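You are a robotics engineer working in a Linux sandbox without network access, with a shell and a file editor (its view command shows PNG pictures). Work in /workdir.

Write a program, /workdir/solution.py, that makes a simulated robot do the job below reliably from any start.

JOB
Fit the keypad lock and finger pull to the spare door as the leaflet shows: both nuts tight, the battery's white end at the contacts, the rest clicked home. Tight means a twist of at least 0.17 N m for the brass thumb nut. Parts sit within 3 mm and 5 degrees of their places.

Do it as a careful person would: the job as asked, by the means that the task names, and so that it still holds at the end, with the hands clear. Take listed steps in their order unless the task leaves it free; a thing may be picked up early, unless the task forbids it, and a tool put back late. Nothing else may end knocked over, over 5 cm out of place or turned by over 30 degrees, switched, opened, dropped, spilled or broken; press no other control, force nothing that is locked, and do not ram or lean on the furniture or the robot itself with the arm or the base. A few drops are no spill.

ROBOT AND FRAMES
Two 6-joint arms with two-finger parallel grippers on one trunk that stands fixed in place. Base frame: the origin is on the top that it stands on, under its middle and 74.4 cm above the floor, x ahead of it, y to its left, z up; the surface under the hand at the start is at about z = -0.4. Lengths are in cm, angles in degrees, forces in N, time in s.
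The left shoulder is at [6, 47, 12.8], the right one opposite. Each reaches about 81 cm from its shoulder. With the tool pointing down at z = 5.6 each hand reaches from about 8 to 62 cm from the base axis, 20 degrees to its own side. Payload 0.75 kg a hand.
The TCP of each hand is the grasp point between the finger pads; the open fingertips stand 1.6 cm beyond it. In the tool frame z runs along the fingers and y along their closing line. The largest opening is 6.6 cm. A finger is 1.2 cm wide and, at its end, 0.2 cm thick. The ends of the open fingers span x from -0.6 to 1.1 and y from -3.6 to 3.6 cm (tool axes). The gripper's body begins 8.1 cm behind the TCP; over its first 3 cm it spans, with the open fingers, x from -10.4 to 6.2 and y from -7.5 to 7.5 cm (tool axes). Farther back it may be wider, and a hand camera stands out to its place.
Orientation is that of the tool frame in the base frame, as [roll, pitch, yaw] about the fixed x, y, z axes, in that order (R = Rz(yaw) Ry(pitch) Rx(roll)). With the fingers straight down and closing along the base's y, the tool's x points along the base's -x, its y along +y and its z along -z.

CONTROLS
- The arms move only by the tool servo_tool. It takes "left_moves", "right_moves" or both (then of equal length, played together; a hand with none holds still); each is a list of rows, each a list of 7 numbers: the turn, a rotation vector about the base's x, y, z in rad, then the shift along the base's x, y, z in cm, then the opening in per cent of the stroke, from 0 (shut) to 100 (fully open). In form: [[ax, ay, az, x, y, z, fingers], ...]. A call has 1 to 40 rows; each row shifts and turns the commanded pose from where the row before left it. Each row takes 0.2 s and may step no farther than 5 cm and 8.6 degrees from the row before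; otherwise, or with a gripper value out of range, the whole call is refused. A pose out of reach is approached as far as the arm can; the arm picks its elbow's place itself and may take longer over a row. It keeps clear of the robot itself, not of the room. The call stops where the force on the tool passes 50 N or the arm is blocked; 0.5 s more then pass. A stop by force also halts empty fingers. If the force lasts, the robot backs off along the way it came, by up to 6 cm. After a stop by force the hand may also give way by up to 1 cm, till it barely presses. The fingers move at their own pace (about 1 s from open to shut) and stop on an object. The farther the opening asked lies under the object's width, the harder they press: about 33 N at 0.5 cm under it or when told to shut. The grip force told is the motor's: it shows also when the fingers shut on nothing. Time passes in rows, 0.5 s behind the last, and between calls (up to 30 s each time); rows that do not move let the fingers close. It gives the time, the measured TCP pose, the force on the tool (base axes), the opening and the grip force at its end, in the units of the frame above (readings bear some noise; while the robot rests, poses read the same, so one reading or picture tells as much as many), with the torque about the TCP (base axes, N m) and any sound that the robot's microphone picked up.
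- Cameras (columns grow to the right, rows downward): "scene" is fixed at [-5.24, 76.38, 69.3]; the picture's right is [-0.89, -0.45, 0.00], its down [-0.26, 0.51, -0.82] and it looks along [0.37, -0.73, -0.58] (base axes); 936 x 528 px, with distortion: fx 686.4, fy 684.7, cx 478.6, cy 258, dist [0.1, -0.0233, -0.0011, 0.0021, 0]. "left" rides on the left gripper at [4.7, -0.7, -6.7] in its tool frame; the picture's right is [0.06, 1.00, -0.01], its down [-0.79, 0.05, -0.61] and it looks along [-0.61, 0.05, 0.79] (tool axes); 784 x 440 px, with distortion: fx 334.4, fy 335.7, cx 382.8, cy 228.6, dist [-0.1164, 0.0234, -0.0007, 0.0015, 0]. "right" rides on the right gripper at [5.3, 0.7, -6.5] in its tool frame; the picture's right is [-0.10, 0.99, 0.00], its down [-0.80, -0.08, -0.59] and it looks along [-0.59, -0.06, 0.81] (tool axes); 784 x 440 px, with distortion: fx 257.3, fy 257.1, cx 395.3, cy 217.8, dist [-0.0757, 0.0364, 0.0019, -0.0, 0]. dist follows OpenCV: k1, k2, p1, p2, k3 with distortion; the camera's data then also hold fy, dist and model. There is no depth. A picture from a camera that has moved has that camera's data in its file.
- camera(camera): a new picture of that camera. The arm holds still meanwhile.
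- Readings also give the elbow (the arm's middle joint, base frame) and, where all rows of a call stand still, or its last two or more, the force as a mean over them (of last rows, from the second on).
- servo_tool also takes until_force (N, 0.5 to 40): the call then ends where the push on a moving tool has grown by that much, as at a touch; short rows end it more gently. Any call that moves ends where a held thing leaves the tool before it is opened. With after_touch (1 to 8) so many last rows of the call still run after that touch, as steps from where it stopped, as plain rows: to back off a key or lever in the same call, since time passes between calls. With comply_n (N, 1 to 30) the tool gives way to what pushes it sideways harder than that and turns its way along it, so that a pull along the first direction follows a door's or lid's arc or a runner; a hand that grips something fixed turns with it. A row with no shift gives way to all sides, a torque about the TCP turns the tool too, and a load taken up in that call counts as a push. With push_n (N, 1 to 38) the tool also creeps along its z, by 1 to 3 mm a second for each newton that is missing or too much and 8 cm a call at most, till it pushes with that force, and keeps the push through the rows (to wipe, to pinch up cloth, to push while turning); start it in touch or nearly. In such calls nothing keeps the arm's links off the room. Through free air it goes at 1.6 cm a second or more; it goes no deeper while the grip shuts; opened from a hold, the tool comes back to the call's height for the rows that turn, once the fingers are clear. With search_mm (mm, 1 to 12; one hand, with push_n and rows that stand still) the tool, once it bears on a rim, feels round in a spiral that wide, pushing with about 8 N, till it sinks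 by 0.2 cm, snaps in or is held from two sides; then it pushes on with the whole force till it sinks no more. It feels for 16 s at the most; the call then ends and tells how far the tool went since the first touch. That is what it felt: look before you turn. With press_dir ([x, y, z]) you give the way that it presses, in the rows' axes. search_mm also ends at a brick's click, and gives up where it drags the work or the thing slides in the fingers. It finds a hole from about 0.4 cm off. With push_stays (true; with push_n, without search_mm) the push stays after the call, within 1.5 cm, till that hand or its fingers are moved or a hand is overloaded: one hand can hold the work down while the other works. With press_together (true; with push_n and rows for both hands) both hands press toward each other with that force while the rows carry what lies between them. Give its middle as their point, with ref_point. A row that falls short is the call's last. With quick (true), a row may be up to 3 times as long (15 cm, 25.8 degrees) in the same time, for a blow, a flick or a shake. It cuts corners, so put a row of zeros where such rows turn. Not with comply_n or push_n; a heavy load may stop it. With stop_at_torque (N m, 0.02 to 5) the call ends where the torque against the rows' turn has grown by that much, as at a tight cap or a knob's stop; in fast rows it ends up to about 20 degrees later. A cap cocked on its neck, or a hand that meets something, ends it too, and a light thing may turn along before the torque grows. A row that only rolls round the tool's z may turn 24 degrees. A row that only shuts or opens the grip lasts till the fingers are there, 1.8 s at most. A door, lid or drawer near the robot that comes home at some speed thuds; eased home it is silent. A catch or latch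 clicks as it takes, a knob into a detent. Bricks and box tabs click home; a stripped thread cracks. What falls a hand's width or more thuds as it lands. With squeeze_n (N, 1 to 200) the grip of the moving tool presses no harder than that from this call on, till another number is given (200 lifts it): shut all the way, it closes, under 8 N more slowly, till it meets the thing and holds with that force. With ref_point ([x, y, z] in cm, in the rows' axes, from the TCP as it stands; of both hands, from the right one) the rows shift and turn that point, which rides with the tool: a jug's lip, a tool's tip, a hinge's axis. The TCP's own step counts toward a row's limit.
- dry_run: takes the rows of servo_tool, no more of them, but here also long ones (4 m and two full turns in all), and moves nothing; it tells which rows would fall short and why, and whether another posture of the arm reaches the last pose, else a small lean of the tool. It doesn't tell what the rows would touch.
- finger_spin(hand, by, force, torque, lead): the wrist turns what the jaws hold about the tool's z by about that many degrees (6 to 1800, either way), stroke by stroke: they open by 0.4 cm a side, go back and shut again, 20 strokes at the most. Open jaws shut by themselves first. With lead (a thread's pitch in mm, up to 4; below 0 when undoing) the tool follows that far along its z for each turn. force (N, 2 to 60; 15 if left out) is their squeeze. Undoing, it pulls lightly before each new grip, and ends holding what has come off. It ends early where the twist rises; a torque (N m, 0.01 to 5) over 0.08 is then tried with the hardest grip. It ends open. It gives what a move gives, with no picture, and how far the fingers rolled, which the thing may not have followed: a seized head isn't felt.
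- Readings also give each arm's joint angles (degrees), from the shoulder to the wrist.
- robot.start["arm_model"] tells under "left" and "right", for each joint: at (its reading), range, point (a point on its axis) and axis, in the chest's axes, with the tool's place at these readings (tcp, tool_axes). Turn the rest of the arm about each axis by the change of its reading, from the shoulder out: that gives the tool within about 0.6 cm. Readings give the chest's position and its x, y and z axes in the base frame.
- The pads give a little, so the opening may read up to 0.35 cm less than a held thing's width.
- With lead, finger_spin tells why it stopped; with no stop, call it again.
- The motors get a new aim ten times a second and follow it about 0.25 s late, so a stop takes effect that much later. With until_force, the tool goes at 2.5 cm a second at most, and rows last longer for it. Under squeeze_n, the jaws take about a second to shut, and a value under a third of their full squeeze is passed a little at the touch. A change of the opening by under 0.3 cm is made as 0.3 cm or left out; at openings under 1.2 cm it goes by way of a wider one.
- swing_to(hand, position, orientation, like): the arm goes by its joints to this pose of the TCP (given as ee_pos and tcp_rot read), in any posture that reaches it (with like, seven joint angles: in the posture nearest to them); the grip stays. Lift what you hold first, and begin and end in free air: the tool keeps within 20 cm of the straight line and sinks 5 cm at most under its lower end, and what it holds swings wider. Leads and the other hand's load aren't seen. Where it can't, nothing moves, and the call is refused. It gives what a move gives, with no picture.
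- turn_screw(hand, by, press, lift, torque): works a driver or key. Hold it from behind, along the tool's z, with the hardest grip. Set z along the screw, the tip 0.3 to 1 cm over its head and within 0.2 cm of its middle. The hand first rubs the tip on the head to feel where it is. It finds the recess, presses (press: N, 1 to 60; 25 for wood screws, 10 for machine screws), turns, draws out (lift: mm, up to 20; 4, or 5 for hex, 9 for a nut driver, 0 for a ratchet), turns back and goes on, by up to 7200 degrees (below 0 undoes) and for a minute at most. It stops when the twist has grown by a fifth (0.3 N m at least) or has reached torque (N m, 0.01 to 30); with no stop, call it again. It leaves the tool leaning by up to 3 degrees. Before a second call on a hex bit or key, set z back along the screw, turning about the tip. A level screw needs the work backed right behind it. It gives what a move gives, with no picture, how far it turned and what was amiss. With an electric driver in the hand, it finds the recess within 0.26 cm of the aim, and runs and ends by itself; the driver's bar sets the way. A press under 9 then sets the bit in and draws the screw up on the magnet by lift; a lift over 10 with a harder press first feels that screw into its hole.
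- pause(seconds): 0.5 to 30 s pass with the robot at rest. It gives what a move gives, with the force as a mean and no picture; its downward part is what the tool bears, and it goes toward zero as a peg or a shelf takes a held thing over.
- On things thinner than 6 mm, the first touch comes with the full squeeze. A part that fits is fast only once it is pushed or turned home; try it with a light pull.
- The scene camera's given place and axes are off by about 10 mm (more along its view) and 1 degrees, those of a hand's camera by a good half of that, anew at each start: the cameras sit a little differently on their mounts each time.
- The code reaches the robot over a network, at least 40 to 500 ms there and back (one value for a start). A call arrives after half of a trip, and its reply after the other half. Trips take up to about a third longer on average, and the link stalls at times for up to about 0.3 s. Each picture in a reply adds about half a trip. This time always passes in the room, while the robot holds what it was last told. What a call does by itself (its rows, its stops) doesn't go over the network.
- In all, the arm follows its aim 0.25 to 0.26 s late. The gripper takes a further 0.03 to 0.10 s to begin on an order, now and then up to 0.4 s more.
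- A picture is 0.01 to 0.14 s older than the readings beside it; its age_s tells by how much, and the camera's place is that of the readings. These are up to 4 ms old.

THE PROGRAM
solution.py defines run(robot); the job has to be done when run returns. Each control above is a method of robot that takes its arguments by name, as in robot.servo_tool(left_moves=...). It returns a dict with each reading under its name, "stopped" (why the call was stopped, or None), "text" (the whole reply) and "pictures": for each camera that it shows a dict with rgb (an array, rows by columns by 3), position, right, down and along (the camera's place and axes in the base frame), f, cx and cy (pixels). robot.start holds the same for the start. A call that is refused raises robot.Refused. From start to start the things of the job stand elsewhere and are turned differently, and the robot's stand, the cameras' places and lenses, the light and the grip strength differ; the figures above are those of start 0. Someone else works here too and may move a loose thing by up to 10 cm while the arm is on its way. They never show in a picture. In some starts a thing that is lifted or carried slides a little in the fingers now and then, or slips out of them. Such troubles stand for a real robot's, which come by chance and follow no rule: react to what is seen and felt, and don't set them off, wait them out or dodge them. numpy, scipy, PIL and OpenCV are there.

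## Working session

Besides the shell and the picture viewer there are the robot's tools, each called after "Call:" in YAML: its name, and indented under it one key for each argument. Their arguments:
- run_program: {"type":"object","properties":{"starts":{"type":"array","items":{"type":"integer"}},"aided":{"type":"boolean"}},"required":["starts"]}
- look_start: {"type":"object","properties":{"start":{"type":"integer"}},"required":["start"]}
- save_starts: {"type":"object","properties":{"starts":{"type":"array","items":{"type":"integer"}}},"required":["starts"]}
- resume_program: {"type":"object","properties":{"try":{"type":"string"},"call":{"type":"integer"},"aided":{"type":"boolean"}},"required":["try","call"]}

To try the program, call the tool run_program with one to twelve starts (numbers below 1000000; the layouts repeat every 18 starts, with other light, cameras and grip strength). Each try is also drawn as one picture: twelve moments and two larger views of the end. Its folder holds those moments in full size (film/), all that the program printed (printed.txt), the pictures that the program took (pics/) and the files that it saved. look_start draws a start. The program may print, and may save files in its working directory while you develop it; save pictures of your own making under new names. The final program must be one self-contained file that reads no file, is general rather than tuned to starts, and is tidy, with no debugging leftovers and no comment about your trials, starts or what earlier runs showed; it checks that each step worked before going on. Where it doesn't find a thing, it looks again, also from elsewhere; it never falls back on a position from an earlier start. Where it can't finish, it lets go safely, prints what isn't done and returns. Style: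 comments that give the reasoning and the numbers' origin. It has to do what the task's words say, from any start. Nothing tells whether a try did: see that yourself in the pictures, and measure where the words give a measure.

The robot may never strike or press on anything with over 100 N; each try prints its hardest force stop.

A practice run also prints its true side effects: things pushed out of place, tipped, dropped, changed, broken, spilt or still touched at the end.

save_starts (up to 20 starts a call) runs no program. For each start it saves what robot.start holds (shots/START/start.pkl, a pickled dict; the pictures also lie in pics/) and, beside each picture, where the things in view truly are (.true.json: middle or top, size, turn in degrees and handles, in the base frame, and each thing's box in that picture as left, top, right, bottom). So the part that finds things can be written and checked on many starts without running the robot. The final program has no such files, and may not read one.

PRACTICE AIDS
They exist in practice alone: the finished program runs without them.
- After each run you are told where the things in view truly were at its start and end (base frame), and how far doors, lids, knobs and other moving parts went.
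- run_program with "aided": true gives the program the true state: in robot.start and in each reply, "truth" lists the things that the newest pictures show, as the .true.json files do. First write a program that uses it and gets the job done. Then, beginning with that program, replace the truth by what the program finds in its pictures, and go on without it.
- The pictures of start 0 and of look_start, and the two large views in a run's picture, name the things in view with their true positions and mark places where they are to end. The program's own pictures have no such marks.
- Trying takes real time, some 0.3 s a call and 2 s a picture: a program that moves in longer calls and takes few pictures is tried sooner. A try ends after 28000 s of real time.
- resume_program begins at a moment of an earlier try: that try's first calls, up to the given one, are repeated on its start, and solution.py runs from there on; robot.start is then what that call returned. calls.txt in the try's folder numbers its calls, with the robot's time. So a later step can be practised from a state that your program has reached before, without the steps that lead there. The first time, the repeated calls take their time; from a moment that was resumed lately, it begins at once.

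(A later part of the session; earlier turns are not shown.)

Call:
run_program:
  starts: [4]
  aided: true

```text
start 4: the program ran to its end; ended at 21 s after 20 calls; force stops 0; side effects: none; picture: runs/004_start4/film.png
truly, at the start (base frame, cm): lock plate middle [3.3, 30.0, 1.3], turned 71.0 degrees; blue finger pull middle [33.8, -32.7, 0.1], turned -142.0 degrees; brass thumb nut middle [16.9, -26.1, -0.2], turned -14.0 degrees; brass thumb nut middle [33.4, -18.4, -0.2], turned -9.0 degrees; green block battery middle [42.5, 33.7, -0.1], turned -15.0 degrees; keypad cover middle [31.4, 49.0, 0.6], turned 30.0 degrees; silver lock knob middle [12.1, -12.8, 0.3], turned -113.0 degrees; red master key middle [20.8, -31.8, 1.7], turned 97.0 degrees; keypad lock leaflet middle [60.2, 32.0, 11.8], turned -87.0 degrees; key stand middle [20.8, -31.8, 0.0], turned -83.0 degrees
truly, at the end (base frame, cm): lock plate middle [3.3, 30.0, 1.3], turned 71.0 degrees; blue finger pull middle [33.8, -32.7, 0.1], turned -142.0 degrees; brass thumb nut middle [16.9, -26.1, -0.2], turned -14.0 degrees; brass thumb nut middle [33.4, -18.4, -0.2], turned -9.0 degrees; green block battery middle [42.5, 33.7, -0.1], turned -15.0 degrees; keypad cover middle [31.4, 49.0, 0.6], turned 30.0 degrees; silver lock knob middle [12.1, -12.8, 0.3], turned -113.0 degrees; red master key middle [20.8, -31.8, 1.7], turned 97.0 degrees; keypad lock leaflet middle [60.2, 32.0, 11.8], turned -87.0 degrees; key stand middle [20.8, -31.8, 0.0], turned -83.0 degrees
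left cmd [57.88 43.9  17.99] [ 180.   20. -177.] got [57.29, 43.69, 17.28] [-179.5, 19.1, -176.9] None [-7.5, -0.8, -1.8] []
left cmd [58.3  35.91 17.99] [ 180.   20. -177.] got [57.85, 36.02, 17.42] [-179.6, 19.3, -177.4] None [-8.2, 2.1, -2.0] []
left cmd [58.62 29.91 17.99] [ 180.   20. -177.] got [58.36, 30.04, 17.36] [-179.8, 19.3, -177.5] None [-7.9, 3.5, -2.7] []
left cmd [58.93 23.92 17.99] [ 180.   20. -177.] got [58.48, 23.92, 17.26] [-180.0, 19.3, -177.7] None [-8.5, 4.3, -3.1] []
left cmd [59.3  16.93 17.99] [ 180.   20. -177.] got [59.21, 17.17, 17.29] [179.8, 19.4, -177.7] None [-10.5, 5.9, -3.6] []
left cmd [52.82 16.59  9.08] [ 180.   20. -177.] got [52.61, 16.92, 7.67] [179.2, 18.9, -177.5] None [9.0, -6.3, -0.3] []
left cmd [52.45 23.58  9.08] [ 180.   20. -177.] got [52.15, 23.65, 8.26] [179.6, 19.1, -177.1] None [7.2, -4.2, -0.4] []
left cmd [52.03 31.57  9.08] [ 180.   20. -177.] got [51.75, 31.87, 8.56] [179.9, 19.1, -177.0] None [6.3, -3.4, -0.9] []
left cmd [51.61 39.56  9.08] [ 180.   20. -177.] got [51.47, 39.68, 8.33] [-179.7, 19.0, -176.9] None [7.3, -1.7, -0.1] []
left cmd [51.25 46.55  9.08] [ 180.   20. -177.] got [51.12, 46.41, 8.48] [-179.4, 19.2, -176.9] None [7.6, -0.2, -1.3] []
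```

```bash
cd /workdir; ls runs/004_start4 runs/004_start4/pics runs/004_start4/film; cat > dev/mont.py <<'E'
import sys,cv2,numpy as np,argparse
ap=argparse.ArgumentParser(); ap.add_argument('out'); ap.add_argument('files',nargs='+'); ap.add_argument('-c',type=int,default=2); ap.add_argument('-r',action='store_true'); ap.add_argument('-s',type=float,default=1); ap.add_argument('-g',type=float,default=1); ap.add_argument('--crop',default=None)
a=ap.parse_args()
ims=[]
for f in a.files:
    im=cv2.imread(f)
    if a.crop:
        x0,y0,x1,y1=map(int,a.crop.split(',')); im=im[y0:y1,x0:x1]
    if a.r: im=im[::-1,::-1]
    im=cv2.resize(im,None,fx=a.s,fy=a.s,interpolation=cv2.INTER_CUBIC if a.s>1 else cv2.INTER_AREA)
    im=(255*(im/255.)**(1/a.g)).astype(np.uint8)
    cv2.putText(im,'/'.join(f.split('/')[-3::2]) if len(set(x.split('/')[-3] if x.count('/')>1 else '' for x in a.files))>1 else f.split('/')[-1],(2,12),0,0.4,(0,255,255),1)
    ims.append(im)
H=max(i.shape[0] for i in ims);W=max(i.shape[1] for i in ims)
ims=[cv2.copyMakeBorder(i,0,H-i.shape[0],0,W-i.shape[1],0) for i in ims]
while len(ims)%a.c: ims.append(ims[0]*0)
cv2.imwrite(a.out,np.vstack([np.hstack(ims[i:i+a.c]) for i in range(0,len(ims),a.c)]),[cv2.IMWRITE_JPEG_QUALITY,88] if a.out.endswith('jpg') else [])
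E
python3 dev/mont.py dev/m.jpg $(ls runs/004_start4/pics/*left.png | tail -10 | head -5) -r -g 1.4; python3 dev/mont.py dev/m2.jpg $(ls runs/004_start4/pics/*left.png | tail -5) -r -g 1.4
```

```text
runs/004_start4:
calls.txt
film
film.png
pics
printed.txt
solution.py

runs/004_start4/film:
00_0s.png
01_0s.png
02_5s.png
03_5s.png
04_5s.png
05_10s.png
06_10s.png
07_16s.png
08_16s.png
09_16s.png
10_21s.png
11_21s.png

runs/004_start4/pics:
000_left.json
000_left.png
000_right.json
000_right.png
000_scene.json
000_scene.png
002_left.json
002_left.png
004_left.json
004_left.png
007_left.json
007_left.png
009_left.json
009_left.png
012_left.json
012_left.png
014_left.json
014_left.png
016_left.json
016_left.png
019_left.json
019_left.png
021_left.json
021_left.png
023_left.json
023_left.png
```

View /workdir/dev/m.jpg

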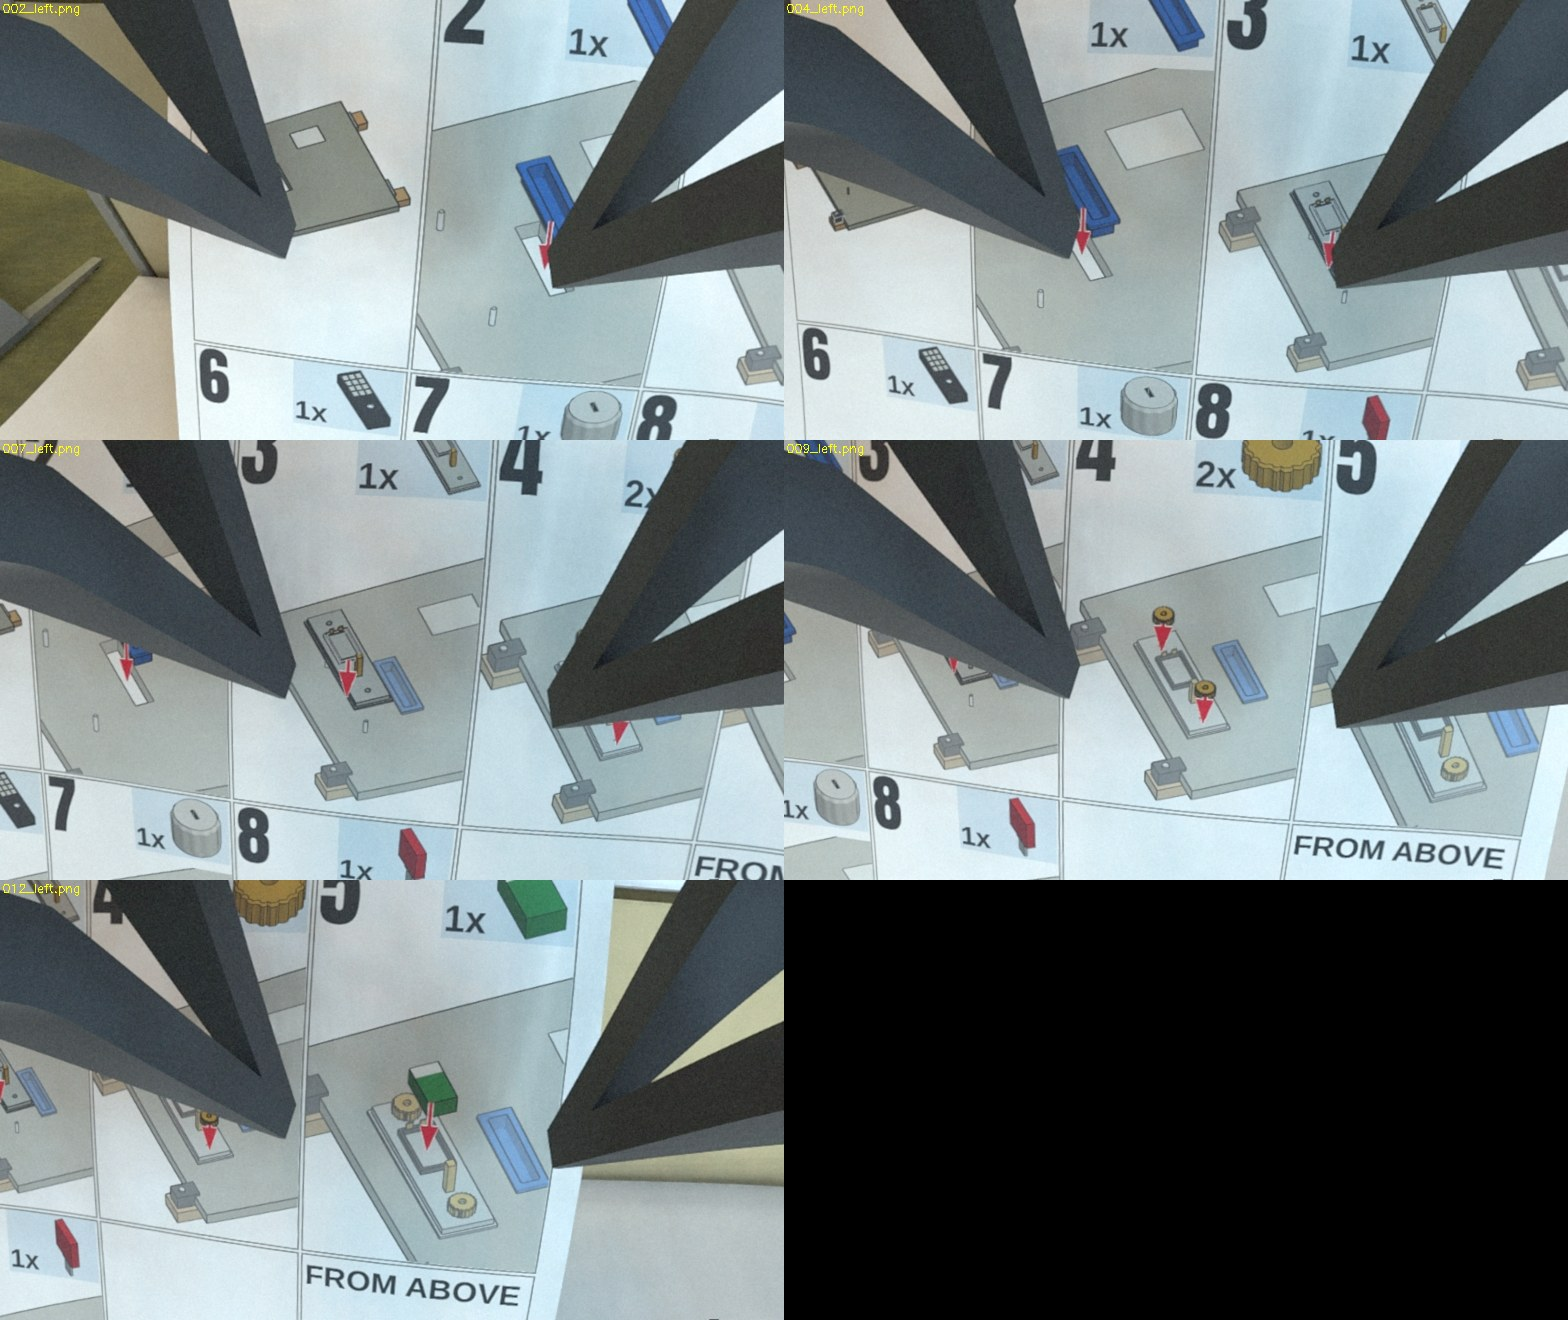

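View /workdir/dev/m2.jpg

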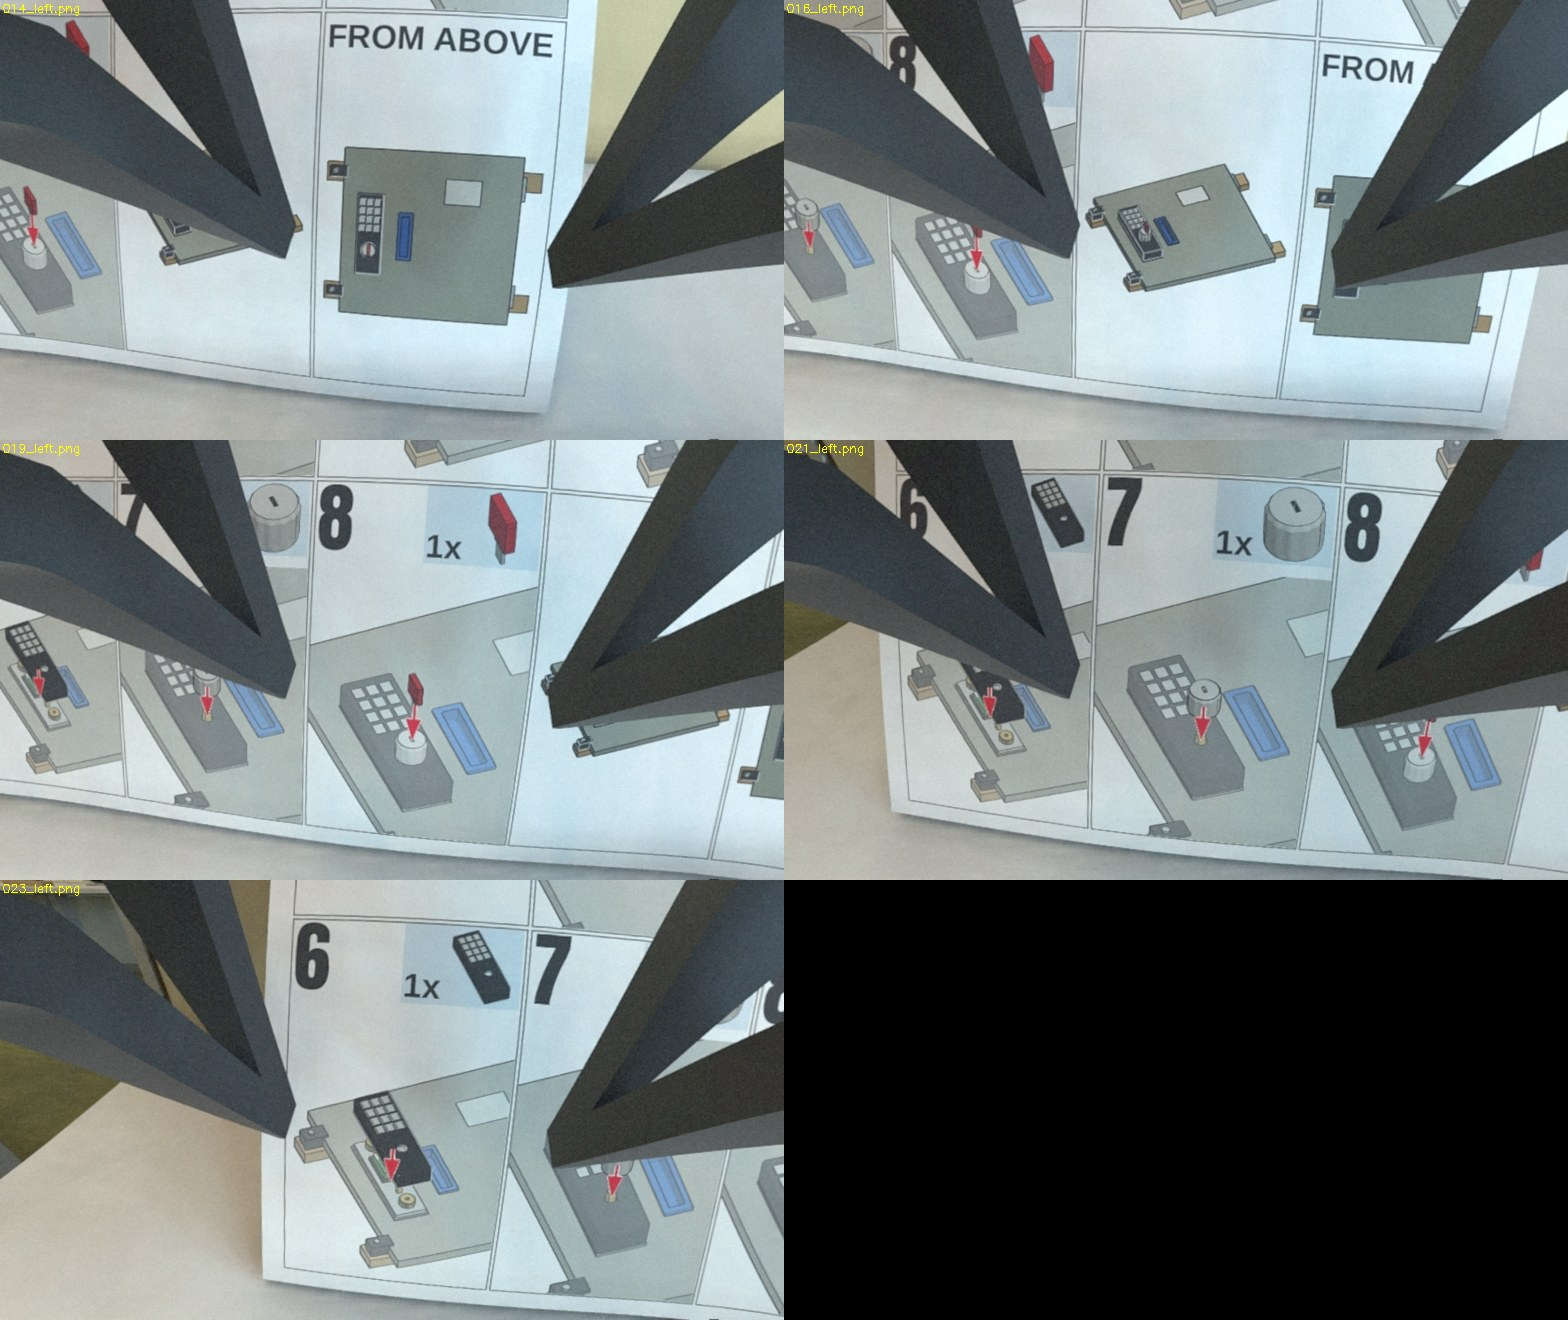

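```bash
cd /workdir
cat > dev/x0.py <<'E'
import numpy as np, pickle
from scipy.spatial.transform import Rotation as Rot
def Rof(r): return Rot.from_euler('xyz',r,degrees=True).as_matrix()
DOWN=np.diag([-1.,1,-1])
def Rz(a): return Rot.from_euler('z',a,degrees=True).as_matrix()
def Ry(a): return Rot.from_euler('y',a,degrees=True).as_matrix()
def Rx(a): return Rot.from_euler('x',a,degrees=True).as_matrix()
class X:
    def __init__(s,robot):
        s.r=robot; st=robot.start; s.log=[]; s.last=st
        s.cmd={h:[np.array(st[h+'_ee_pos']),Rof(st[h+'_tcp_rot'])] for h in('left','right')}
        s.g={'left':100,'right':100}
        s.rec('start',{},st)
        if 'truth' in st:
            t=st['truth']; t=t if isinstance(t,list) else t['things']
            s.T={}
            for x in t: s.T.setdefault(x['name'].split()[-1],[]).append(x)
    def rec(s,n,a,r):
        d={k:v for k,v in r.items() if k!='pictures'}
        d['pictures']={c:{k:v for k,v in p.items() if k!='rgb'} for c,p in r['pictures'].items()}
        s.log.append((n,a,d,{h:[c.copy() for c in s.cmd[h]] for h in s.cmd}))
    def call(s,n,**a):
        r=getattr(s.r,n)(**a); s.rec(n,a,r)
        if 't' in r: s.last=r
        return r
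    def go(s,h,p,R,g=None,hold=1,step=3,**k):
        if g is not None: s.g[h]=g
        p0,R0=s.cmd[h]; dp=np.array(p)-p0; rv=Rot.from_matrix(R@R0.T).as_rotvec()
        n=int(max(np.linalg.norm(dp)/step,np.degrees(np.linalg.norm(rv))/7))+1
        rows=[list(rv/n)+list(dp/n)+[s.g[h]]]*n+[[0]*6+[s.g[h]]]*hold
        s.cmd[h]=[np.array(p,float),R]
        r=s.call('servo_tool',**{h+'_moves':rows},**k)
        if r['stopped'] or 'out of reach' in r['text']: print('!!',h,np.round(p,1),r['stopped'],[l for l in r['text'].split('\n') if 'reach' in l])
        return r
    def pic(s,h): return s.call('camera',camera=h)
    def save(s): pickle.dump(s.log,open('log.pkl','wb'))
E
cat dev/x0.py - > solution.py <<'E'
def run(robot):
    x=X(robot)
    try:
        def around(h,c,views):
            for yaw,tilt,d,back in views:
                R=Rz(yaw)@Ry(-tilt)@DOWN
                x.go(h,np.array(c)-R[:,2]*d+R[:,0]*back,R); x.pic(h)
        T=x.T
        x.go('right',[25,-30,20],DOWN)
        c=np.array(T['plate'][0]['centre']); y=T['plate'][0]['yaw']
        x.go('left',[15,25,20],Rz(-45)@DOWN)
        around('left',c,[(y-90,0,9,1),(y-90,0,5,0),(y-135,0,6,0),(y-180,0,6,-3),(y-180,0,4,2),(y-180,35,4,0),(y-225,0,6,0),(y-270,0,6,0)])
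        x.go('left',[15,25,20],Rz(-100)@DOWN)
        x.go('left',[25,40,20],Rz(-20)@DOWN)
        c=np.array(T['cover'][0]['centre']); y=T['cover'][0]['yaw']
        around('left',c,[(y-90,0,9,1),(y-45,0,6,0),(y,0,6,-3),(y,35,6,0),(y+45,0,6,0),(y+90,0,6,0)])
        x.go('left',[35,35,16],Rz(0)@DOWN)
        c=np.array(T['battery'][0]['centre']); y=T['battery'][0]['yaw']
        around('left',c,[(y+90,0,4,0),(y,0,4,0),(y,30,4,0),(y-45,0,4,0),(y-90,0,4,0)])
        x.go('left',[35,30,20],Rz(0)@DOWN)
        around('left',[32,15,5],[(0,0,22,0),(0,0,12,0),(0,0,6,0),(-45,0,6,0),(-90,0,6,-3),(-90,35,6,0),(-90,0,14,0),(-135,0,14,0)])
        for n,i,vs in [('pull',0,[(180,0,4,0),(180,35,4,0),(225,0,4,0),(270,0,5,0),(90,0,5,0)]),('nut',0,[(60,0,3,0),(60,35,3,0),(60,0,3,-3)]),('key',0,[(-90,0,4,0),(-45,30,4,0),(0,0,4,0),(0,30,4,1)]),('knob',0,[(180,0,3.5,0),(180,35,3.5,0),(270,0,3.5,-3)])]:
            c=np.array(T[n][i]['centre']); y=T[n][i]['yaw']
            p=x.cmd['right'][0].copy(); p[2]=14; x.go('right',p,x.cmd['right'][1]); x.go('right',[c[0],c[1],14],Rz(y+vs[0][0])@DOWN)
            around('right',c,[(y+a,b,d,e) for a,b,d,e in vs])
        x.go('right',[25,-10,14],DOWN)
        for g in (100,75,50,25,0):
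            r=x.go('right',[25,-10,14],DOWN,g=g); x.pic('right'); print(g,r['right_gripper_width'])
        print(x.pic('right')['truth'])
    finally: x.save()
E
```

```text
(no output)
```

Call:
run_program:
  starts: [4]
  aided: true

```text
start 4: the program ran to its end; ended at 178 s after 110 calls; force stops 0; side effects: none; picture: runs/005_start4/film.png
truly, at the start (base frame, cm): lock plate middle [3.3, 30.0, 1.3], turned 71.0 degrees; blue finger pull middle [33.8, -32.7, 0.1], turned -142.0 degrees; brass thumb nut middle [16.9, -26.1, -0.2], turned -14.0 degrees; brass thumb nut middle [33.4, -18.4, -0.2], turned -9.0 degrees; green block battery middle [42.5, 33.7, -0.1], turned -15.0 degrees; keypad cover middle [31.4, 49.0, 0.6], turned 30.0 degrees; silver lock knob middle [12.1, -12.8, 0.3], turned -113.0 degrees; red master key middle [20.8, -31.8, 1.7], turned 97.0 degrees; keypad lock leaflet middle [60.2, 32.0, 11.8], turned -87.0 degrees; key stand middle [20.8, -31.8, 0.0], turned -83.0 degrees
truly, at the end (base frame, cm): lock plate middle [3.3, 30.0, 1.3], turned 71.0 degrees; blue finger pull middle [33.8, -32.7, 0.1], turned -142.0 degrees; brass thumb nut middle [16.9, -26.1, -0.2], turned -14.0 degrees; brass thumb nut middle [33.4, -18.4, -0.2], turned -9.0 degrees; green block battery middle [46.1, 40.9, -0.1], turned -15.0 degrees; keypad cover middle [31.4, 49.0, 0.6], turned 30.0 degrees; silver lock knob middle [12.1, -12.8, 0.3], turned -113.0 degrees; red master key middle [20.8, -31.8, 1.7], turned 97.0 degrees; key stand middle [20.8, -31.8, 0.0], turned -83.0 degrees; keypad lock leaflet middle [60.2, 32.0, 11.8], turned -87.0 degrees
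!! left [ 4.  32.2  4.6] None ["left hand out of reach, approached as far as the arm can: row 3 (row 3: the arm would meet the robot's body; short by 0.1 cm and 4.0 degrees)"]
100 6.59
75 5.0
50 3.31
25 1.69
0 0.0
[{'name': 'lock plate', 'centre': [3.3, 30.0, 1.3], 'size': [5.6, 17.4, 4.4], 'yaw': 71.0, 'tilt': 0, 'foot_top_z': [-0.9, 3.5]}, {'name': 'blue finger pull', 'centre': [33.8, -32.7, 0.1], 'size': [3.2, 10.2, 2.0], 'yaw': -142.0, 'tilt': 0, 'foot_top_z': [-0.9, 1.1]}, {'name': 'brass thumb nut', 'centre': [16.9, -26.1, -0.2], 'size': [2.5, 2.5, 1.4], 'yaw': -14.0, 'tilt': 0, 'foot_top_z': [-0.9, 0.5]}, {'name': 'brass thumb nut', 'centre': [33.4, -18.4, -0.2], 'size': [2.5, 2.5, 1.4], 'yaw': -9.0, 'tilt': 0, 'foot_top_z': [-0.9, 0.5]}, {'name': 'green block battery', 'centre': [46.1, 40.9, -0.1], 'size': [2.6, 4.8, 1.8], 'yaw': -15.0, 'tilt': 0, 'foot_top_z': [-0.9, 0.8]}, {'name': 'keypad cover', 'centre': [31.4, 49.0, 0.6], 'size': [5.6, 17.4, 3.1], 'yaw': 30.0, 'tilt': 0, 'foot_top_z': [-0.9, 2.2]}, {'name': 'silver lock knob', 'centre': [12.1, -12.8, 0.3], 'size': [3.2, 3.2, 2.5], 'yaw': -113.0, 'tilt': 0, 'foot_top_z': [-0.9, 1.6]}, {'name': 'red master key', 'centre': [20.8, -31.8, 1.7], 'size': [0.6, 2.4, 3.9], 'yaw': 97.0, 'tilt': 0, 'foot_top_z': [-0.2, 3.7]}, {'name': 'key stand', 'centre': [20.8, -31.8, 0.0], 'size': [4.4, 4.4, 1.8], 'yaw': -83.0, 'tilt': 0, 'foot_top_z': [-0.9, 0.9]}, {'name': 'keypad lock leaflet', 'centre': [60.2, 32.0, 11.8], 'size': [40.3, 18.5, 25.5], 'yaw': -87.0, 'tilt': 0, 'foot_top_z': [-0.9, 24.6]}]
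```

```bash
cd /workdir; ls runs/005_start4; P=($(ls runs/005_start4/pics/*.png | tail -n +4)); echo ${#P[@]}; python3 dev/mont.py dev/m.jpg ${P[@]:0:8}  -g 1.3; python3 dev/mont.py dev/m2.jpg ${P[8]} ${P[10]} ${P[11]} ${P[13]} ${P[20]} ${P[21]} ${P[23]} ${P[24]} -g 1.3;  python3 dev/mont.py dev/m3.jpg ${P[@]:27:15} -c 4 --crop 190,0,600,300 -g 1.3
```

```text
calls.txt
film
film.png
log.pkl
pics
printed.txt
solution.py
48
```

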